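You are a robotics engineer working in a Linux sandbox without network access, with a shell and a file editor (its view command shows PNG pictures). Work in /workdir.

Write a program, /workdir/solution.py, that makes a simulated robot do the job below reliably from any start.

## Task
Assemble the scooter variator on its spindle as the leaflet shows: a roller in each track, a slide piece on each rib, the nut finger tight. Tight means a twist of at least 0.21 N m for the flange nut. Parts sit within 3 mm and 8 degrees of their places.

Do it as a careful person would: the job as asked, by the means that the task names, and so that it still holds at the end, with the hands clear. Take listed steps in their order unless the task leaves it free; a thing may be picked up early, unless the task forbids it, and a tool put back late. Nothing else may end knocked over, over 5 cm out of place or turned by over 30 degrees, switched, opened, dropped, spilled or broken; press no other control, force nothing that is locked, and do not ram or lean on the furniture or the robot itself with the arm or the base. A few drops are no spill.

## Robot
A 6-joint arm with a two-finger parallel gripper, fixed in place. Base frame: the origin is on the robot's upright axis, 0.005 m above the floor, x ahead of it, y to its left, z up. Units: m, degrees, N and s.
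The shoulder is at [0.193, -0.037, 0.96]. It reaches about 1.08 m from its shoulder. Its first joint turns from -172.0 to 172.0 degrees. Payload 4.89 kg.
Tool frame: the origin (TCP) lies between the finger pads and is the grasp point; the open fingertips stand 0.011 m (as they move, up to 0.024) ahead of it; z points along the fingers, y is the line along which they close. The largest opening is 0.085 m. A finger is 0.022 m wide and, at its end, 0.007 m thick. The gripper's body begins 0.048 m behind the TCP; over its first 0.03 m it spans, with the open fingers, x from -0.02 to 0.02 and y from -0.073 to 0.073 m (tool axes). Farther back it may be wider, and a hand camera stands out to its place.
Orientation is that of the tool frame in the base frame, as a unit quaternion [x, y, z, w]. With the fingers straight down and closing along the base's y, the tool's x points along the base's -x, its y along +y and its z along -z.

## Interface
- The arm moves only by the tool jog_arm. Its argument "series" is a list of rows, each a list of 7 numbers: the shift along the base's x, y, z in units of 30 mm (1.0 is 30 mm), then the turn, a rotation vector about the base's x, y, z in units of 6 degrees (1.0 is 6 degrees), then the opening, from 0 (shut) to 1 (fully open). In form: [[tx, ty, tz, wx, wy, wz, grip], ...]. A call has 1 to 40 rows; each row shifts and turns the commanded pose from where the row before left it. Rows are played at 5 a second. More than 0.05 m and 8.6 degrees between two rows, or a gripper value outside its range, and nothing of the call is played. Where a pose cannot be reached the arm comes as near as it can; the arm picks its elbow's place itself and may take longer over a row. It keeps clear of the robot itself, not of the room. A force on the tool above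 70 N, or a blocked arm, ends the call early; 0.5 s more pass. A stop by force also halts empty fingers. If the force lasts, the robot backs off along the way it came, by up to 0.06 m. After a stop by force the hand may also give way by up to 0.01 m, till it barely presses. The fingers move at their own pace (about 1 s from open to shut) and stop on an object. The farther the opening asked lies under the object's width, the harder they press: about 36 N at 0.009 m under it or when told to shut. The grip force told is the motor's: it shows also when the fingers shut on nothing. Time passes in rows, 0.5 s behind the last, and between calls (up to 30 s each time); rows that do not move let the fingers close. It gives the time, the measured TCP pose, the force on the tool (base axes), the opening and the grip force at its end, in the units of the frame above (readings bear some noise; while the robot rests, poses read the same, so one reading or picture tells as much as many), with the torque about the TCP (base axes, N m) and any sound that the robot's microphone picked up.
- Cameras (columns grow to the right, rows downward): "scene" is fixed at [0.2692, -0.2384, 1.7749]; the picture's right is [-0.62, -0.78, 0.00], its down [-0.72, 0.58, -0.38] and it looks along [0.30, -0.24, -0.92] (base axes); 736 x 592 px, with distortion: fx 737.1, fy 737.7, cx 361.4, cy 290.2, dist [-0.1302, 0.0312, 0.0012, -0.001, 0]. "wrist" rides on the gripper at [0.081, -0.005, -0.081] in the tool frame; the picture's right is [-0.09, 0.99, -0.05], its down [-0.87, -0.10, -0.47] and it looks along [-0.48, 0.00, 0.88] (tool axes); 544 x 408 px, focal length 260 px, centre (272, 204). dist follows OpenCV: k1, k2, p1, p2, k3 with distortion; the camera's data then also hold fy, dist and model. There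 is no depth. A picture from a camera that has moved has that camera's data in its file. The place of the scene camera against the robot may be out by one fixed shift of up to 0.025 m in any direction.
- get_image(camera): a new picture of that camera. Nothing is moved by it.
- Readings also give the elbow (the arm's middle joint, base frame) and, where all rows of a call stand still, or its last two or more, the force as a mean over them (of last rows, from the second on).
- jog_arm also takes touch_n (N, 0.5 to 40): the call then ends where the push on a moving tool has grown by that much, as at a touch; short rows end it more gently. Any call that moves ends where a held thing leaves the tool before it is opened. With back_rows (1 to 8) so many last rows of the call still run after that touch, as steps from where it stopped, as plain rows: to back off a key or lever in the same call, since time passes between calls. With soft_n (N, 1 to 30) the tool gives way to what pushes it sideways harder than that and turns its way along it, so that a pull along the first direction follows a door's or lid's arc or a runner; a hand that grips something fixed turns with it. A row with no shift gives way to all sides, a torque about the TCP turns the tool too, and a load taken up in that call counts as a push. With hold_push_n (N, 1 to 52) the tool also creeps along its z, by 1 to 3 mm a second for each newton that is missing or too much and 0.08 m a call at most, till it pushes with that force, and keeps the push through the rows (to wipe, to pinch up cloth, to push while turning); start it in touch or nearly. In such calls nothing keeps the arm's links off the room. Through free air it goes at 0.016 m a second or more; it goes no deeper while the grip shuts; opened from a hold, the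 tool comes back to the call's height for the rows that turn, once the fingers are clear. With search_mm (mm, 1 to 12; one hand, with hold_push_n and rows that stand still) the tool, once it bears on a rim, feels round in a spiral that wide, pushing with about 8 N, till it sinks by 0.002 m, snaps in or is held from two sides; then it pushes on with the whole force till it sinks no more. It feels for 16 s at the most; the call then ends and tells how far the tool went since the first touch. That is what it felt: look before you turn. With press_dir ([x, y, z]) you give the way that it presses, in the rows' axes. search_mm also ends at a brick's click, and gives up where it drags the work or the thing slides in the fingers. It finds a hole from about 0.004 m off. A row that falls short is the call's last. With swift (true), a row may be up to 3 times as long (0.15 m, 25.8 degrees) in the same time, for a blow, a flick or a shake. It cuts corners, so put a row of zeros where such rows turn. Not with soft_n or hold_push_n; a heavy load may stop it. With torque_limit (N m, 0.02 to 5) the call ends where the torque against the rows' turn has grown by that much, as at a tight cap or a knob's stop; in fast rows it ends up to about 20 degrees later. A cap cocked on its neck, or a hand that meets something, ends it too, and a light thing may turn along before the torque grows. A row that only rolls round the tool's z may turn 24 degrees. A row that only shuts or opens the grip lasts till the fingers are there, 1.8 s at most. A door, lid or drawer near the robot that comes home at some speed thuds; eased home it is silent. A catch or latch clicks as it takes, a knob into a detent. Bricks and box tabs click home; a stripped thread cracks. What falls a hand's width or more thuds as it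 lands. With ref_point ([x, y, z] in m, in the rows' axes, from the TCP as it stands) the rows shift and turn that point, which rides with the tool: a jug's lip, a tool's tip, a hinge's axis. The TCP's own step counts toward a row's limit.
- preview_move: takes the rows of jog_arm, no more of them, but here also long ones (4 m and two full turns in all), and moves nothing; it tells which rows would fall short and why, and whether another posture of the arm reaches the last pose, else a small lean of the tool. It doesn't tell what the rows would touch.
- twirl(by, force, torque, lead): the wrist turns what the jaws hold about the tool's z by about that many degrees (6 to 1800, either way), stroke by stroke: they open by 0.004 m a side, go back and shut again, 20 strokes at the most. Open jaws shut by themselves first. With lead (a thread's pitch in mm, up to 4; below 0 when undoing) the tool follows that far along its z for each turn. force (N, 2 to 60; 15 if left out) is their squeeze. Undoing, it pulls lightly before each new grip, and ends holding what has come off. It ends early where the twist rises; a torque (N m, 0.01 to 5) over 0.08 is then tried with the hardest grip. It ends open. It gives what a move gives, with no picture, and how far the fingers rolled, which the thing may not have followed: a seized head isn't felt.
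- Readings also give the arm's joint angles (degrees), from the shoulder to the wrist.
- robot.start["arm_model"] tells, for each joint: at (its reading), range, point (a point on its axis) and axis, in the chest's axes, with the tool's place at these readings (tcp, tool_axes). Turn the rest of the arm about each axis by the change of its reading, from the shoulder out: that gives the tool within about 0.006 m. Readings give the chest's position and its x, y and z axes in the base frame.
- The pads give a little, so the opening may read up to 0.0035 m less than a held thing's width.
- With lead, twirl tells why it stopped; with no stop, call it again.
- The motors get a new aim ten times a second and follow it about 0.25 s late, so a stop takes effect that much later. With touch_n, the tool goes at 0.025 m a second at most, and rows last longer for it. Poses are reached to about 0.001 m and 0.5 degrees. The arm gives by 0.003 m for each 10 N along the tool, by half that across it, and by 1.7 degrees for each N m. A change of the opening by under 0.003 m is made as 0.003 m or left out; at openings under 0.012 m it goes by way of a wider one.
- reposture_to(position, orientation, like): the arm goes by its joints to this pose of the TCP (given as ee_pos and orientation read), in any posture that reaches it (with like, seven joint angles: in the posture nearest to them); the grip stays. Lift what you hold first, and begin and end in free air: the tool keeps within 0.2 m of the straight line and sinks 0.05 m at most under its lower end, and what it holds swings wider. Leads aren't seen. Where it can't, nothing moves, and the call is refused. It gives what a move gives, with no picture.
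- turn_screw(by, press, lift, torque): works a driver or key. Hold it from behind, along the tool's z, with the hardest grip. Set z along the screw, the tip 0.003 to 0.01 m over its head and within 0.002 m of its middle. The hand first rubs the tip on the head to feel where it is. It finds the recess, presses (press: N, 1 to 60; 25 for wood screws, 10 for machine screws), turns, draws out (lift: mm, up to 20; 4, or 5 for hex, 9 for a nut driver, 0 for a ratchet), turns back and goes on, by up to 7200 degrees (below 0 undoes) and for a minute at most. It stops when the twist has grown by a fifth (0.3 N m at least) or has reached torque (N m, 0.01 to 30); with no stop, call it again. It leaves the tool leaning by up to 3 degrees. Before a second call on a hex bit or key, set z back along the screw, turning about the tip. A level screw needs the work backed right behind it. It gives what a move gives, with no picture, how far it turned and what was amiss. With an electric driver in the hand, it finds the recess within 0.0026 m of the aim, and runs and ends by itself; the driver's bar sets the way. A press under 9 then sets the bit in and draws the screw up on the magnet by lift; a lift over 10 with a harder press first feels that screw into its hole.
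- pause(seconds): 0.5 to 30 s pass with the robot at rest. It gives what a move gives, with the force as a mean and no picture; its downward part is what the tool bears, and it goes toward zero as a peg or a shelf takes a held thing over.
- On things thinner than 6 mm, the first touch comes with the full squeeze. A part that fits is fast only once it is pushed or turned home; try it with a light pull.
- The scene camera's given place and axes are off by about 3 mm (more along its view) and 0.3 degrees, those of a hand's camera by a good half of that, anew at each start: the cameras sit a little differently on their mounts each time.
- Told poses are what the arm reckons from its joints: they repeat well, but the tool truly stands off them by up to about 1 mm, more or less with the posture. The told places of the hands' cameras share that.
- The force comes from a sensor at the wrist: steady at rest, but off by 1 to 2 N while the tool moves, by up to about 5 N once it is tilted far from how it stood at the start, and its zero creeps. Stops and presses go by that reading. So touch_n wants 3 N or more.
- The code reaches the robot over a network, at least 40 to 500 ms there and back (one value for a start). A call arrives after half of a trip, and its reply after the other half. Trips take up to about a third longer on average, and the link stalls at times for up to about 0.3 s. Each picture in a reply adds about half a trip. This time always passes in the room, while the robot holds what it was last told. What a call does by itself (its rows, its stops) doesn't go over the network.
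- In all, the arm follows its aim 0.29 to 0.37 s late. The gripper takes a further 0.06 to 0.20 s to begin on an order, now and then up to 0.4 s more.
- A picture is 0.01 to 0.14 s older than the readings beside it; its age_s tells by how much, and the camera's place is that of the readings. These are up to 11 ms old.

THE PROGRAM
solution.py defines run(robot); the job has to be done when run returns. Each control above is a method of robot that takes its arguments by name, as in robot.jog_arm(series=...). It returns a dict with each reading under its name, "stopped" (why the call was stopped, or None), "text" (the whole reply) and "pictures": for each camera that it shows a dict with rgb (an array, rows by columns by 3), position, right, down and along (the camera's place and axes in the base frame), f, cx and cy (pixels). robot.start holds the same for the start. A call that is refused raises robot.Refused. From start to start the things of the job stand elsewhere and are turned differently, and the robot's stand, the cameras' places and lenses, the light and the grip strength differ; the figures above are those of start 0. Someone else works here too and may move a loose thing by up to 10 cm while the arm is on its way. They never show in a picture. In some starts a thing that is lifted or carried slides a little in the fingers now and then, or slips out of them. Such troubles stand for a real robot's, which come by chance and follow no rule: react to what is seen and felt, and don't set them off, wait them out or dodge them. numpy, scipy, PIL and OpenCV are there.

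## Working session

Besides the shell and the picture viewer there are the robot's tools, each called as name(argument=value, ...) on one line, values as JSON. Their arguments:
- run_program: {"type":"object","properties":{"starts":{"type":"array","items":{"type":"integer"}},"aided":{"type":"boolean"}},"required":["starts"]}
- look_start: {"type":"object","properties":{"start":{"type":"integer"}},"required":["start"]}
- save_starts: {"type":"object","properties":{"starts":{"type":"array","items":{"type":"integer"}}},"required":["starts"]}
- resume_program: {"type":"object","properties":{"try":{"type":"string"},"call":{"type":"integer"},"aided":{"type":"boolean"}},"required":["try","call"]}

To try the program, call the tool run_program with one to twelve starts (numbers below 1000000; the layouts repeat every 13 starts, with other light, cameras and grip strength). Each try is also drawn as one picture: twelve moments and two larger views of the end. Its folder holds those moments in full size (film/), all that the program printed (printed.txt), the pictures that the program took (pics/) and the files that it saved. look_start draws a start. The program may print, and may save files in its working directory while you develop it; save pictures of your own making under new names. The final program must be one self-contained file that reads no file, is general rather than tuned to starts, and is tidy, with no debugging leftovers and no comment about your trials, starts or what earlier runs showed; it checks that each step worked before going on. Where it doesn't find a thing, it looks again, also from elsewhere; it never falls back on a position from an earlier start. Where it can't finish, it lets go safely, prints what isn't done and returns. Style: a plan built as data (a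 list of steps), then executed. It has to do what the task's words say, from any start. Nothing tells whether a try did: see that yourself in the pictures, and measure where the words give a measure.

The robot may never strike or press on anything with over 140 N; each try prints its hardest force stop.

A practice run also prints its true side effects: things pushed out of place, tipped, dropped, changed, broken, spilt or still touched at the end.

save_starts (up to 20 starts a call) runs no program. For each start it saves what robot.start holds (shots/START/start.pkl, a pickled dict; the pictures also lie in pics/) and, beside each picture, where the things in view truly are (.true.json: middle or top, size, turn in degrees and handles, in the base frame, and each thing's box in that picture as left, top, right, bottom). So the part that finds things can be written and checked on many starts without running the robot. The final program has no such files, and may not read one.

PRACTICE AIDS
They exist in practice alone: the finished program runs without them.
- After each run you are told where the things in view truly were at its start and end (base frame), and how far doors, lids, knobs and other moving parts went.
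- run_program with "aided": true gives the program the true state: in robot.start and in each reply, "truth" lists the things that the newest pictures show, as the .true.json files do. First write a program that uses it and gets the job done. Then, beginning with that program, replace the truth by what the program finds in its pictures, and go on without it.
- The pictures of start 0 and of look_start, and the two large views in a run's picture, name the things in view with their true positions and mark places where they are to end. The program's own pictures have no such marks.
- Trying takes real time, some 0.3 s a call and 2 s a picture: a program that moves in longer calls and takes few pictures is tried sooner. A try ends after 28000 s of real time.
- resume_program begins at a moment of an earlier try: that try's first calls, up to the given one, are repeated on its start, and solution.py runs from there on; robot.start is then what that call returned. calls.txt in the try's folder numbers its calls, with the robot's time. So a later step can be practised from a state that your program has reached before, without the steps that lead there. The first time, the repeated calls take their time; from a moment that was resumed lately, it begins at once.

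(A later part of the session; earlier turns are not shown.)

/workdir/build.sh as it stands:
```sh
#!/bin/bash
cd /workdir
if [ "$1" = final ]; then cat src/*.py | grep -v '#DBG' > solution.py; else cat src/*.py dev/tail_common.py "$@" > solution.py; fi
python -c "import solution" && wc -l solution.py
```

```bash
cd /workdir; ./build.sh; f() { sed 's/np.float64//g' | cut -c1-165; }; echo == 2; grep -B14 -m1 "confirm BAD" runs/036_start2/log.txt | f; echo == 1; head -16 runs/036_start1/log.txt | f;  echo == OUT; grep -h -A2 "OUT" runs/036_*/log.txt | cut -c1-130; grep -h -A1 "true up" runs/036_*/log.txt | grep -v '^--' | paste - - | cut -c1-110
```

```text
2210 solution.py
== 2
     pulley [-0.4  -0.29] 0.2 q 0.71
  bears, left 1.03 [0.16 1.03 0.12] stopped in row 5: the force on
     pulley [ 0.25 -0.19] -0.7 q 0.75
  confirm OK roller [84, 85] q 0.67 [-0.93 -0.38  0.07] lean 1.6 r 21.2 z 56.6 t 588.1
inspect roller [86, 87] q 0.82 moved [-0.2  -0.15  0.27] foot 6.3 lean 3.2 tilt 93
pick roller final True lean [-10.   2.   0.] roll 78 open 20.8 tips 13.7 OUT
  went in [ 3.41 16.72  0.03] [ 2.19 10.78  0.  ] None
  left -0.7 width 12.9 view 88 q 0.00 before [ 2.82  0.32 24.82] after [ 2.82  0.   24.82] dyaw 0.0
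  in hand 89 [0.43 0.   1.34] [ 0.   -0.01 -0.05] q 0.00 0.82 px 2.2 open 12.9 SLID
     pulley [0.51 0.04] -0.7 q 0.84
  bears, left 3.22 [ 0.17  3.22 -0.47] stopped in row 4: the force on
  bears, left 4.12 [-0.55  4.12  1.49] stopped in row 4: the force on
  bears, left 1.22 [-0.35  1.22 -0.85] stopped in row 5: the force on
     pulley [-0.13  0.73] -5.5 q 0.73
  confirm BAD roller [90, 91] q 0.78 [ 2.53 -1.26  3.41] lean 39.9 r 21.2 z 59.9 t 651.1
== 1
rough q 0.89
base [744.78 183.74 746.66] scale 0.9729 q 0.87 dz -0.69 spindle top [ 0.22 -0.07  0.07] tilt 0.15
stock [] 14 of 14
inspect roller [10, 11] q 0.89 moved [ 0.29 -0.08 -0.29] foot -0.2 lean 2.0 tilt 92
pick roller final True lean [-0. -0.  0.] roll 59 open 20.1 tips 10.4 
  left 0.3 width 11.9 view 12 q 0.75 before [-9.54 -0.21 27.37] after [-9.5   0.   27.36] dyaw -0.7
TUCKED again roller 184
inspect slide piece [13, 14] q 0.89 moved [-0.17  0.02 -0.27] foot 10.1 lean 0.6 tilt 1
  slot [ 0.01 -0.11 -0.11  0.43] [13, 14]
pick slide piece final True lean [-0.  0.  0.] roll 38 open 17.3 tips 19.5 
  left 0.4 width 9.4 view 15 q 0.42 before [ 0.09  0.47 25.98] after [ 0.25  0.   25.98] dyaw 0.1
   STOP stopped in row 7: the held thing left the tool; the commanded pose is now the measured one 127.6
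LOST stopped in row 7: the held thing left the tool; the commanded pose is now the measured one 127.6 [182.67 -32.88  88.74]
tuck: the part slipped out of the fingers; trying again
stock [] 13 of 14
inspect roller [22, 23] q 0.91 moved [ 1.16 -1.04 -1.17] foot 0.1 lean 0.1 tilt 90
== OUT
pick roller final True lean [ 5. -9.  0.] roll 84 open 20.5 tips 12.7 OUT
  went in [-12.42  -7.85  -0.17] [-9.35 -5.8   0.  ] stopped in row 19: the force on the tool changed by as much as was asked; the
  left 0.1 width 12.5 view 82 q 0.56 before [-6.03  0.13 25.4 ] after [-6.55  0.   25.49] dyaw 0.5
--
pick flange nut final False lean [-16. -13.   0.] roll -7 open 26.4 tips 6.3 OUT
  went in [-9.01 11.56 -0.34] [-6.71  8.71  0.  ] stopped in row 18: the force on the tool changed by as much as was asked; the co
  left 0.3 width 17.9 view 173 q 0.68 before [-2.25 -0.13 22.44] after [-1.82 -0.06 22.28] dyaw -0.3
--
pick roller final True lean [-20.   3.   0.] roll 66 open 20.1 tips 8.9 OUT
  went in [ 1.39 14.94  0.07] [ 1.26 10.93  0.  ] stopped in row 19: the force on the tool changed by as much as was asked; the co
  left 0.3 width 11.9 view 156 q 0.68 before [ 5.75  0.44 24.34] after [ 6.1  -0.   24.47] dyaw 0.3
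--
pick roller final True lean [-10.   2.   0.] roll 78 open 20.8 tips 13.7 OUT
  went in [ 3.41 16.72  0.03] [ 2.19 10.78  0.  ] None
  left -0.7 width 12.9 view 88 q 0.00 before [ 2.82  0.32 24.82] after [ 2.82  0.   24.82] dyaw 0.0
--
pick slide piece final False lean [-20.  -1.   0.] roll 79 open 17.6 tips 7.1 OUT
  went in [-0.12 11.88 -0.13] [-0.35 10.99  0.  ] stopped in row 17: the force on the tool changed by as much as was asked; the co
  left 0.3 width 9.7 view 211 q 0.43 before [ 2.59 -0.1  21.28] after [ 2.71  0.   21.32] dyaw 0.1
--
pick flange nut final False lean [20. -2.  0.] roll 90 open 26.3 tips 7.4 OUT
  went in [ -1.68 -12.81   0.32] [ -1.16 -10.94   0.  ] stopped in row 18: the force on the tool changed by as much as was asked; 
  left -0.6 width 18.5 view 230 q 0.64 before [-1.4   1.08 21.77] after [-0.42  0.09 21.41] dyaw 0.1
true up sliding pulley [ 0.94  0.26 -0.  ] 5.7	     pulley [-0.08  0.19] -0.1 q 0.79
true up sliding pulley [-0.41  0.58  0.  ] -3.8	     pulley [-0.21 -0.15] -0.1 q 0.83
true up sliding pulley [0.59 0.82 0.  ] 2.8	     pulley [-0.19 -0.12] 0.3 q 0.73
true up sliding pulley [0.19 0.97 0.  ] 6.1	     pulley [ 0.37 -0.13] 0.3 q 0.83
true up sliding pulley [-0.08 -0.18  0.  ] 5.2	     pulley [ 0.24 -0.28] 0.2 q 0.77
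true up sliding pulley [ 0.58  0.1  -0.  ] -5.4	     pulley [-0.04 -0.27] -0.3 q 0.78
true up sliding pulley [ 0.46 -0.3  -0.  ] 3.7	     pulley [0.06 0.2 ] 0.1 q 0.84
true up sliding pulley [0.04 0.7  0.  ] -1.2	     pulley [-0.33  0.03] -0.5 q 0.79
```

```bash
cd /workdir; grep -A22 -m1 "flange nut on and finger tight: the part slipped" runs/036_start0/log.txt | sed 's/np.float64//g' | cut -c1-150; grep "inspect flange" runs/036_start0/log.txt | sed 's/.*q \([0-9.]*\).*tilt/\1/' | tr '\n' ';'
```

```text
flange nut on and finger tight: the part slipped out of the fingers; trying again
      plate [0.41 0.44] -1.2 q 0.72
     pulley [-0.92  0.52] -0.8 q 0.64
stock [('flange', (0.52))] 1 of 1
inspect flange nut [180, 181, 182, 183] q 0.59 moved [-0.36  0.14  0.43] foot 0.4 lean 16.9 tilt 107
  not level 0.33
pick flange nut final False lean [ -9. -14.   0.] roll 13 open 32.0 tips 4.9 
  left 0.8 width 24.0 view 184 q 0.58 before [-0.39 -0.13 21.19] after [-0.38 -0.04 21.18] dyaw 0.8
  set down [-120.    -15.     12.01] left 1.7 lean [0. 0. 0.] drop 1.0
inspect flange nut [185, 186] q 0.55 moved [-0.04  4.62 -2.22] foot -0.8 lean 15.9 tilt 106
  not level 0.34
pick flange nut final False lean [ -8. -14.   0.] roll 7 open 32.0 tips 3.9 
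  left -0.1 width 24.0 view 187 q 0.60 before [-0.91 -0.32 20.6 ] after [-1.69  0.1  20.82] dyaw -0.1
  set down [-120.    -15.     11.99] left 0.3 lean [0. 0. 0.] drop -0.4
inspect flange nut [188, 189] q 0.58 moved [-0.76  0.29 -1.77] foot -0.3 lean 15.0 tilt 105
  not level 0.36
pick flange nut final False lean [ -7. -13.   0.] roll 7 open 32.0 tips 4.4 
  left -0.7 width 24.0 view 190 q 0.58 before [-1.51  0.08 19.96] after [-2.13  0.03 20.13] dyaw -0.1
  set down [-120.    -15.     11.99] left 0.1 lean [0. 0. 0.] drop -0.6
inspect flange nut [191, 192] q 0.58 moved [-1.75  1.55 -2.04] foot -0.6 lean 15.4 tilt 105
  not level 0.36
pick flange nut final False lean [ -8. -13.   0.] roll 7 open 32.0 tips 4.1 
  left -0.1 width 24.0 view 193 q 0.62 before [-0.84  0.18 20.39] after [-1.36  0.08 20.53] dyaw 0.2
0.74 1;0.71 1;0.59 107;0.55 106;0.58 105;0.58 105;0.55 105;0.58 104;0.56 104;0.56 105;0.52 104;0.55 105;0.46 103;0.53 102;0.57 105;0.57 105;0.56 105;0.56 105;0.56 105;0.56 105;0.55 106;0.56 105;0.55 105;0.56 105;0.59 105;0.54 104;0.56 105;0.56 105;0.46 103;0.58 105;0.58 105;0.55 105;0.57 105;0.59 105;0.45 103;0.82 1;
```

```bash
cd /workdir && wc -l src/*.py && cat src/f_grips.py
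```

```text
   152 src/a_geom.py
   248 src/b_shapes.py
   266 src/c_vision.py
   166 src/d_arm.py
   318 src/e_bench.py
   144 src/f_grips.py
   316 src/g_hand.py
   554 src/h_job.py
  2164 total

# ------------------------------------------------------------------ grips

# Tilts of the hand about the line along which it closes; the camera's side sinks at those below zero.
# Taken at one end of this range and set down at the other, a part tips onto its next face.
TILTS = (-35, -20, -10, 0, 10, 20, 33, 48)
SHIFTS = (0, -4, 4, -7, 7)


def slot_evidence(slider, views, screens):
    """How plainly the views show the dark slot where this pose has it: at +x and underneath.

    A face that is seen without it counts against the pose.
    """
    hx, _, hz = SLIDER_HALF
    faces = ((EX, [[hx, 0, z] for z in np.linspace(1.2 - hz, SLOT_TOP - 1.2, 6)]),
             (-UP, [[x, 0, -hz] for x in np.linspace(-1.5, hx - 1, 6)]))
    evidence = 0.0
    for normal, marks in faces:
        darkness, weight = 0.0, 0.15
        for view in views:
            slot, *legs = (slider.pose.to_world((marks + EY * y) * slider.scale) for y in (0, -3.2, 3.2))
            facing = unit(view.camera.p - slot[0]) @ slider.pose.axes @ normal
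            if facing > 0.3 and view.shows(slot).all() and not hidden(slot, view.camera.p, screens).any():
                light = np.minimum(*(view.colours(leg).mean(1) for leg in legs))
                darkness += facing ** 2 * (0.88 - min(1, np.mean(view.colours(slot).mean(1) / (light + 1))))
                weight += facing ** 2
        evidence += darkness / weight
    return evidence


def lies_right(part):
    """Whether the part lies on the face on which it is fitted."""
    upward = part.upmost() @ part.pose.axes[:, 2]
    if part.kind is ROLLER:
        return abs(upward) < 0.5
    return (abs(upward) if part.kind in (BUSH, WASHER) else upward) > 0.5


def squared(held):
    """A part in the tool frame, as the pads set it straight when they close on its flat sides."""
    if held.kind is ROLLER:
        outward = -EX * np.copysign(1, held.pose.p[0])
        return held.at(Pose(held.pose.p, np.c_[outward, -UP, np.cross(UP, outward)]))
    if held.kind is SLIDER:
        return held.turned(swing(held.pose.axes[:, 1], EY * np.sign(held.pose.axes[1, 1])))
    return held


@dataclass
class Grip:
    cost: float
    axes: np.ndarray          # of the tool
    shift: float              # of the pads' middle from the part's, along the tool's x
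    bite: float               # how far the fingertips go down over the part
    up: np.ndarray            # the direction in the part that is to be up when it is set down
    final: bool               # whether the part can be fitted from this grip
    give: float               # how much higher the fingers may stay if something is in their way
    tool: Pose = None
    opening: float = None     # on the way down
    out: np.ndarray = None    # the sideways shift before the part can be lifted


def washer_grips(washer):
    """So thin a part is pinched with both fingertips on the ground, best beside what it leans on."""
    whole = WASHER.bite + (washer.levelled().foot() - washer.foot()) / washer.scale
    return [Grip(abs(shift) + cost, downward(yaw), shift, bite, UP, True, 1.2)
            for yaw in range(0, 360, 5) for shift in (*SHIFTS, -9, 9)
            for bite, cost in ((whole, 0), (WASHER.bite, 12))]


def corner_grips(part):
    """The last resort in a tight place: the pads' corners pinch a small part, however it lies.

    The lower corners reach into a hollow, the upper ones under the disc.
    """
    lower = itertools.product([1], (-35, 45), (4, 2, 0), (0, -2.5, 2.5))
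    upper = itertools.product([-1], (-17, -12, 20), (2, 0, -1.5), (0, -2.5, 2.5, -4.5, 4.5))
    half, grips = np.ptp(part.solids()[-1].rims() @ part.upmost()) / 2, []
    for yaw, (corner, tilt, depth, aside) in itertools.product(range(0, 360, 10), [*lower, *upper]):
        axes = downward(yaw) @ turn(EY * tilt)
        x, _, z = (heading(yaw) * aside - UP * depth) @ axes
        grips.append(Grip(330 - 30 * corner - 10 * depth + 4 * abs(aside), axes,
                          x + corner * np.copysign(PAD_HALF, axes[2, 0]), (half + z) / part.scale, UP, False, 1.0))
    return [] if part.kind.large else grips


def grip_options(part):
    """Ways to hold a part: to fit it, to tip it onto another face, or just to move it."""
    def give(bite):
        return min(0.7 * (bite - 3), 7)

    kind, up, axis = part.kind, part.upmost(), part.pose.axes[:, 2]
    level, on_end, right = swing(UP, up), abs(up @ axis) > 0.5, lies_right(part)
    square = bearing(level.T @ (part.pose.axes[:, 0] if on_end else axis))
    options, rims = washer_grips(part) if kind is WASHER else [], part.solids()[-1].rims()
    for yaw, tilt in itertools.product(range(0, 360, 15), TILTS):
        skew, crosswise = 0.0, False
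        if kind is NUT and on_end:
            skew = abs(wrap(yaw - 90, 60))
        elif kind is SLIDER or not on_end:
            skew = abs(wrap(yaw, 90))
            crosswise = (abs(wrap(yaw, 180)) > 45) != (kind is ROLLER)
        axes = level @ downward(square + yaw) @ turn(EY * tilt)
        cost, then_up = 0.5 * skew + 0.4 * abs(90 - angle_between(axes[:, 1], UP)), up
        if right:
            cost += 0.4 * abs(tilt)
            if not (skew or crosswise or kind is WASHER) and (kind is ROLLER or not tilt):
                options += [Grip(cost, axes, shift, kind.bite, up, True, give(kind.bite))
                            for shift in {kind.offset, -kind.offset}]
            cost += 30
        elif tilt in (TILTS[0], TILTS[-1]):
            then_up = turn(axes[:, 1] * np.copysign(np.ptp(TILTS), tilt)) @ up
            if not on_end and (abs(then_up @ axis) if kind in (BUSH, WASHER) else then_up @ axis) < 0.9:
                continue
            cost += skew
        else:
            cost += 0.4 * abs(tilt) + 40 + 10 * crosswise
        bite = kind.bite if right and not (tilt or kind is ROLLER) else np.ptp(rims @ up) / 2 + 3.5
        options += [Grip(cost + 1.2 * abs(shift), axes, shift, bite, then_up, False, give(bite)) for shift in SHIFTS]
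    return options + corner_grips(part)


def placed_grip(part, grip, gap, obstacles, out):
    """The grip with the tool's pose and opening, as deep as the obstacles allow, or None.

    The fingers have to be free to draw the part out by that shift, or past it to one side.
    """
    rims, axes = part.solids()[-1].rims(), grip.axes
    opening = np.ptp((rims if lies_right(part) else part.hull()) @ axes[:, 1]) + 2 * gap
    depth = grip.bite * part.scale - np.ptp(rims @ part.upmost()) / 2
    tool = Pose(rims.mean(0) + axes @ [grip.shift, 0, depth - tip_reach(np.ptp(rims @ axes[:, 1]))], axes)
    fingers = tool.to_world(np.vstack([finger_points(opening), swept_tips(opening, opening - 2 * gap)]))
    spare = 0.05 if part.kind is WASHER and grip.final else 0.9
    for lift in np.linspace(0, grip.give, 7):
        room = clearance(fingers + UP * lift, obstacles, 2)
        for by in (0, 25, -25, 45, -45) if room >= spare else ():
            way = turn(UP * by) @ out / np.cos(np.radians(by))
            if all(clearance(fingers + UP * lift + way * t, obstacles, 2) >= spare for t in (0.5, 1)):
                return replace(grip, tool=tool.shifted(UP * lift), opening=opening, out=way)
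        if room + grip.give - lift < spare:
            break
    return None
```

```bash
cd /workdir && cat src/g_hand.py
```

```text
# ------------------------------------------------------------------ looking, picking and carrying

HOVER = 45.0                  # how far the hand rises from a grip before it moves sideways
BERTH = 115.0                 # how far from the spindle the hand can turn freely


class Retry(Exception):
    """This attempt came to nothing; another one may do."""


class Handler:
    """Moves the hand about the bench: looks at parts, picks them up and sets them down."""

    def __init__(self, arm, bench):
        self.arm, self.bench, self.links = arm, bench, arm.links
        self.held = None              # the part in the fingers, in the tool frame
        self.blocked = []             # tool poses at or under which the hand met something

    def shape(self, *openings):
        """Points on the hand and its load, in the tool frame."""
        return np.vstack([BODY_POINTS, *map(finger_points, openings), *([self.held.hull()] if self.held else [])])

    def room(self, tool, points, obstacles, enough=10.0):
        """How far those points of the hand, and the wrist, would be from the obstacles."""
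        wrist = clearance(self.links.wrist_points(tool), obstacles, enough + WRIST_RADIUS) - WRIST_RADIUS
        return clearance(tool.to_world(points), obstacles, wrist)

    def travel(self, goal, opening=None):
        """Goes to the goal from above, by the lowest way that clears everything."""
        arm, frame, obstacles = self.arm, self.bench.frame, self.bench.obstacles()
        start, points = arm.aim, self.shape(arm.opening, arm.opening if opening is None else opening)

        def raised(pose, height):
            lowest = pose.to_world(points)[:, 2].min() - frame.p[2]
            return self.links.nearest(pose.shifted(UP * max(0, height - lowest)))

        def approach():
            """A load is turned beside the variator, and taken round it if it is not to go over it."""
            near = next((p for p in np.linspace(start.p, goal.p, 30) if apart(p, frame.p) < BERTH), goal.p)
            first = bearing(near - frame.p)
            sweep, radius = wrap(bearing(goal.p - frame.p) - first), apart(goal.p, frame.p)
            arc = np.linspace([first, max(apart(near, frame.p), BERTH)], [first + sweep, radius],
                              2 + int(abs(sweep) / 25))
            return [Pose([*frame.p[:2], start.p[2]] + heading(angle) * out, goal.axes)
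                    for angle, out in (arc[:-1] if radius > BASE_HALF else arc[:1])]

        def ways():
            heights = (45, 65, 78, 90, 115, 140)
            away = start.shifted(heading(bearing(start.p - frame.p)) * max(0, BERTH - apart(start.p, frame.p)))
            for height in heights if self.held else ():
                near = approach()
                yield ([raised(pose, 45) for pose in (start, away, near[0])]
                       + [raised(pose, height) for pose in (*near, goal)])
            for height in heights:
                yield [raised(start, height), raised(goal, height)]
            front = frame.to_world([60, -110, 0])
            for height in (55, 115, 160):
                yield [raised(pose, height) for pose in (start, Pose(front, start.axes), Pose(front, goal.axes), goal)]

        rated = []
        for way in ways():
            poses = [pose for a, b in zip(way, way[1:]) for pose in arm.way(a, b, 10)[1:]]
            rated.append((sum((10 - self.room(pose, points, obstacles)) ** 3 for pose in poses), way))
            if rated[-1][0] < 40:
                break
        way = min(rated, key=lambda pair: pair[0])[1]
        if min(r for r, _ in rated) > 200: print("tight way", [round(r) for r, _ in rated])  #DBG
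        if arm.move(*way, goal, opening=opening, pace=25 if self.held else 40):
            if self.held:
                self.check_load()
            print("travel stopped", arm.reading["text"][-300:])  #DBG
            self.blocked.append(goal)
            arm.back_off()
            raise Retry("the arm was stopped on its way")

    def viewpoint(self, part, yaw, slant):
        """A free pose from which the camera sees the part toward yaw, slant off the vertical, or None."""
        centre, points, obstacles = part.centre(), self.shape(FULL_OPENING), self.bench.obstacles()
        axes = self.links.nearest(Pose(centre + UP * 60, downward(yaw))).axes
        top = part.hull()[:, 2].max() - centre[2]
        rings = [centre + UP * z + COMPASS * part.kind.radius for z in (top, 0)]
        for height, back in itertools.product(max(top + 118, 3.6 * part.kind.radius) + np.arange(0, 100, 15), (0, 25, 50)):
            eye = centre + UP * height + axes[:, 0] * (height * np.tan(np.radians(slant)) + back)
            tool = self.links.nearest(Pose(eye - axes @ self.arm.mount.p, axes))
            eye = tool.to_world(self.arm.mount.p)
            if (self.room(tool, points, obstacles) >= 9.9 and not self.was_blocked(tool)
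                    and any(hidden(ring, eye, self.bench.solids(part)).mean() < 0.45 for ring in rings)):
                return tool
        return None

    def look_at(self, part, yaw, slants=(0, 36)):
        views = []
        for slant in slants:
            tool = self.viewpoint(part, yaw, slant)
            if tool is not None:
                self.travel(tool, FULL_OPENING)
                views.append(self.arm.look())
        return views

    def look_closely(self, part, yaw, slants=(0, 36)):
        """Views of a part that lie far enough apart to tell its height."""
        views = self.look_at(part, yaw, slants)
        outward = bearing(part.centre() - self.links.shoulder)
        for other in outward + np.array([0, 50, -50, 90, -90, 130, -130]):
            if any(apart(a.camera.p, b.camera.p) > 55 for a, b in itertools.combinations(views, 2)):
                break
            views += self.look_at(part, other, (36,))
        if not views:
            self.bench.doubt(part)
            raise Retry(f"the {part.kind.name} cannot be seen from anywhere")
        return views

    def inspect(self, part):
        """Measures a loose part anew from close by, and returns it."""
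        grip = self.choose_grip(part)
        yaw = lean_and_yaw(grip.tool.axes)[1] if grip else bearing(part.centre() - self.links.shoulder)
        views, screens = self.look_closely(part, yaw), self.bench.solids(part)
        found = best_fit([part], views, 5, screens, **LOOSE)
        if found.quality < 0.75:
            found = max(found, self.bench.recognise(part.kind, part.centre(), views, 12, part),
                        key=lambda guess: guess.quality)
        print("inspect", part.kind.name, [v.index for v in views], "q %.2f" % found.quality, "moved", found.centre() - part.centre(), "foot %.1f" % (found.foot() - self.bench.frame.p[2]), "lean %.1f" % angle_between(found.upmost(), UP), "tilt %.0f" % found.pose.tilt)  #DBG
        _mark("inspect", found, views)  #DBG
        if part.kind is SLIDER and found.quality > GLIMPSED:
            found = self.find_slot(found, part.pose, views, screens)
        gone = views[-1].shows(found.centre())[0] and rate(found, views[-1:], screens) < 0.15
        if found.quality < GLIMPSED or gone or taken(found.centre(), self.bench.mounted(part.kind)):
            self.bench.doubt(part)
            raise Retry(f"the {part.kind.name} is not where it was seen")
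        if part.kind is WASHER and lies_right(found):
            found.pose = self.bench.bedded(found).pose
        elif part.kind.large or not self.bench.uneven(found.centre()):
            level = fit(found.levelled(), views, screens, shift=(1, 1, 1), spans=(1.5, 1, 1))
            if level.quality > found.quality - 0.07:
                found = level
            else: print("  not level", "%.2f" % level.quality)  #DBG
        part.pose, part.quality = found.pose, found.quality
        return part

    def find_slot(self, slider, before, views, screens):
        """Turns a slide piece's pose to where its slot is seen, looking from more sides if need be.

        Lying on its side it shows no slot; then it counts as turned the way it was before.
        """
        flat = [axis * sign for axis in slider.pose.axes.T[[0, 2]] for sign in (1, -1) if abs(axis[2]) < 0.7]
        sides = sorted((bearing(-face) for face in flat),
                       key=lambda yaw: -abs(wrap(yaw - lean_and_yaw(self.arm.aim.axes)[1])))
        while True:
            turned = [slider.at(slider.pose @ Pose([0, 0, 0], turn(axis * 180))) for axis in (0 * EX, EX, EY, UP)]
            evidence = np.array([0.005 * np.sum(guess.pose.axes * before.axes) for guess in turned])
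            if len(flat) < 4:
                evidence += [slot_evidence(guess, views, screens) for guess in turned]
            print("  slot", evidence, [v.index for v in views])  #DBG
            second, best = np.sort(evidence)[-2:]
            if best - second > 0.09 or len(sides) in (0, 4):
                return fit(turned[evidence.argmax()], views, screens, **LOOSE)
            views += self.look_at(slider, sides.pop(0), (42,))
            slider = fit(slider, views, screens, **LOOSE)

    def choose_grip(self, part, seats=None, expected=()):
        """The best grip that the arm reaches with the hand clear; final only if a seat can be reached with it."""
        obstacles, out = [*self.bench.obstacles(part), *expected], self.bench.way_out(part)
        near = [solid for solid in obstacles if solid.distance(part.centre()) < 130]
        second_best = None
        for option in sorted(grip_options(part),
                             key=lambda g: g.cost + 0.03 * abs(self.links.roll(Pose(part.pose.p, g.axes)))):
            if second_best and not option.final:
                break
            if not self.links.reaches(Pose(part.centre() - option.axes[:, 2] * 22 + UP * HOVER, option.axes)):
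                continue
            grip = next(filter(None, (placed_grip(part, option, gap, near, out) for gap in (4.0, 2.5, 1.3))), None)
            if grip and self.allows(grip.tool, obstacles):
                if not grip.final or seats is None or self.aims(part.at(grip.tool.inverse() @ part.pose), seats):
                    return grip
                second_best = second_best or replace(grip, final=False)
        return second_best

    def allows(self, tool, obstacles):
        """Whether the arm can come down to the pose, with the wrist not leaning out beside the work."""
        frame, above = self.bench.frame, tool.shifted(UP * HOVER)
        known = frame.to_local(np.vstack([*self.bench.footprints, tool.p]))[:, 0]
        wrist = frame.to_local(self.links.wrist_joints(tool)[0])[0]
        return (known.min() - 20 < wrist < known.max() + 20 and self.links.reaches(tool) and self.links.reaches(above)
                and self.room(tool, BODY_POINTS, obstacles) > 6 and not self.was_blocked(above))

    def was_blocked(self, tool):
        return any(np.linalg.norm(tool.p - other.p) < 3 and np.linalg.norm(rotvec_of(tool.axes @ other.axes.T)) < 20
                   for other in self.blocked)

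    def aims(self, held, seats):
        """The seats that the arm can bring a held part to, the nearest and most comfortable first."""
        tools = [(seat @ squared(held).pose.inverse(), seat) for seat in seats]
        tools.sort(key=lambda pair: apart(pair[1].p, self.arm.aim.p) + 0.2 * abs(self.links.roll(pair[0])))
        return [seat for tool, seat in tools
                if tool.axes[2, 2] < -0.9 and self.links.reaches(tool.shifted(UP * HOVER))]

    def reach_for(self, part, grip):
        """Lowers the open fingers to the grip's height; returns the way left."""
        arm, tool, opening = self.arm, grip.tool.shifted(grip.out), grip.opening
        lowest = tool.to_world(finger_points(opening))[:, 2].min()
        self.travel(tool.shifted(UP * HOVER), opening)
        arm.grip(opening)
        arm.settle(tool.shifted(UP * (part.solids()[-1].rims()[:, 2].max() - lowest + 4)), 0.5)
        if part.kind is WASHER and grip.final:
            left = arm.lower(tool.p[2] - 5, force=3, pace=1) - 5
            part.pose = part.pose.shifted(UP * np.clip(left, -1, 1))
        else:
            left = arm.lower(tool.p[2])
            if arm.reading["stopped"]:
                arm.rise(0.3)
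        return left

    def draw_out(self, part, out):
        """Feels its way under the disc as far as the fingers go, shuts them and comes back with the part."""
        arm, outside = self.arm, self.arm.aim
        arm.move(outside.shifted(-out - 7 * unit(out)), pace=1, touch_n=3)
        inside = arm.aim.shifted(0.5 * unit(out))
        print("  went in", outside.p - inside.p, out, arm.reading["stopped"])  #DBG
        arm.move(inside.shifted(-UP), pace=1, touch_n=3)
        arm.grip(0)
        arm.move(inside, outside, pace=1, touch_n=15)
        part.pose = part.pose.shifted(arm.aim.p - inside.p + UP)

    def pick(self, part, grip):
        """Takes the part with that grip, and sees how it sits in the fingers."""
        arm = self.arm
        print("pick", part.kind.name, "final", grip.final, "lean", lean_and_yaw(grip.tool.axes)[0].round(), "roll %.0f" % self.links.roll(grip.tool), "open %.1f" % grip.opening, "tips %.1f" % (grip.tool.to_world(finger_points(grip.opening))[:, 2].min() - self.bench.frame.p[2]), "OUT" * int(grip.out.any()))  #DBG
        width = np.ptp(part.solids()[-1].rims() @ grip.tool.axes[:, 1])
        left = self.reach_for(part, grip)
        if left > 2.2:
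            self.blocked.append(grip.tool.shifted(UP * HOVER))
            arm.rise(HOVER)
            raise Retry("the fingers met something on the way down")
        if grip.out.any():
            self.draw_out(part, grip.out)
        else:
            # A hard squeeze would flip the thin washer out from under the pads.
            arm.grip(max(width - 4.5, 0) if part.kind is WASHER else 0)
        if not arm.holds or abs(arm.opening - width) > (4 if grip.final else 8):
            print("  width %.1f for %.1f, left %.1f" % (arm.opening, width, left))  #DBG
            self.release(grip.opening)
            self.bench.doubt(part)
            raise Retry("the fingers did not close on the part as planned")
        self.bench.loose.remove(part)
        view = arm.look()
        guess = part.at(part.pose.shifted(-view.tool.axes[:, 1] * view.tool.to_local(part.centre())[1]))
        frame = downward(lean_and_yaw(view.tool.axes)[1])
        seen = fit(guess, [view], self.bench.solids(), (2, 0.3, 0.05), (0.01, 0.01, 3), frame=frame)
        self.held = part.at(view.tool.inverse() @ seen.pose)
        if grip.final:
            self.held = squared(self.held)
        print("  left %.1f width %.1f" % (left, arm.opening), "view", view.index, "q %.2f" % seen.quality, "before", view.tool.to_local(part.centre()), "after", self.held.centre(), "dyaw %.1f" % wrap(seen.pose.yaw - part.pose.yaw))  #DBG
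        _mark("pick", seen, [view])  #DBG
        arm.rise(HOVER)
        self.check_load()

    def check_load(self):
        if not self.arm.holds:
            print("LOST", self.arm.reading["stopped"], self.arm.reading["clock"], self.bench.frame.to_local(self.arm.pose.p))  #DBG
            self.held = None
            raise Retry("the part slipped out of the fingers")

    def check_hold(self):
        """Looks whether the held part has slid in the fingers, and notes where it is; returns the view."""
        self.check_load()
        view = self.arm.look()
        before = self.held.at(view.tool @ self.held.pose)
        now = max((fit(before.at(before.pose.shifted(-UP * sunk)), [view], frame=view.tool.axes,
                       shift=(0.7, 0.2, 2), twist=(0.01, 3, 2)) for sunk in (0, 2.5, 5)),
                  key=lambda part: part.quality)
        moved = np.median(np.linalg.norm(view.project(now.hull()) - view.project(before.hull()), axis=1))
        slid = moved > 1.5 and now.quality > max(rate(before, [view]) + 0.08, GLIMPSED)
        print("  in hand", view.index, view.tool.to_local(now.centre()) - self.held.centre(), rotvec_of(now.pose.axes @ before.pose.axes.T) @ view.tool.axes, "q %.2f %.2f" % (rate(before, [view]), now.quality), "px %.1f open %.1f" % (moved, self.arm.opening), "SLID" if slid else "")  #DBG
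        _mark("hold", now, [view])  #DBG
        if slid:
            self.held = now.at(view.tool.inverse() @ now.pose)
        return view

    def release(self, opening=None, rise=HOVER):
        self.arm.grip(opening or self.arm.opening + 7)
        self.held = None
        self.arm.rise(rise)

    def parking(self, level):
        """Places for the held part, lying like that, with the tool's pose for each; the best first."""
        bench, fingers = self.bench, finger_points(self.arm.opening + 8)
        for spot, spin in itertools.product(bench.free_spots(level)[:200], sorted(range(-180, 180, 30), key=abs)):
            part = level.turned(turn(UP * spin)).resting(spot)
            tool = part.pose @ self.held.pose.inverse()
            tool = tool.shifted(UP * max(-0.7, spot[2] + 0.6 - tool.to_world(fingers)[:, 2].min()))
            if (self.links.slack(Pose(spot + UP * 90, downward(0))) > 35 and abs(self.links.roll(tool)) < 150
                    and self.allows(tool, bench.obstacles())
                    and clearance(tool.to_world(fingers), bench.solids() + bench.walls) > 5):
                yield part.levelled().resting(spot), tool

    def set_down(self, up=None):
        """Puts the held part down where it is easy to take, with up (in the tool frame) upward."""
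        arm = self.arm
        now = self.held.at(arm.pose @ self.held.pose)
        level = now.levelled() if up is None else now.turned(swing(arm.pose.axes @ up, UP))
        for part, tool in self.parking(level):
            grip = self.choose_grip(part)
            if grip and (grip.final or grip.up[2] < 0.5):
                self.travel(tool.shifted(UP * HOVER))
                self.check_load()
                arm.move(tool.shifted(UP * 10), pace=12)
                arm.lower(tool.p[2], pace=2)
                left = arm.pose.p[2] - tool.p[2]  #DBG
                print("  set down", self.bench.frame.to_local(part.centre()), "left %.1f" % left, "lean", lean_and_yaw(tool.axes)[0].round(), "drop %.1f" % (self.held.at(arm.pose @ self.held.pose).foot() - part.foot()))  #DBG
                self.release()
                part.quality = 1.0
                self.bench.loose.append(part)
                return part
        raise Failed("there is no free spot for the " + level.kind.name)
```

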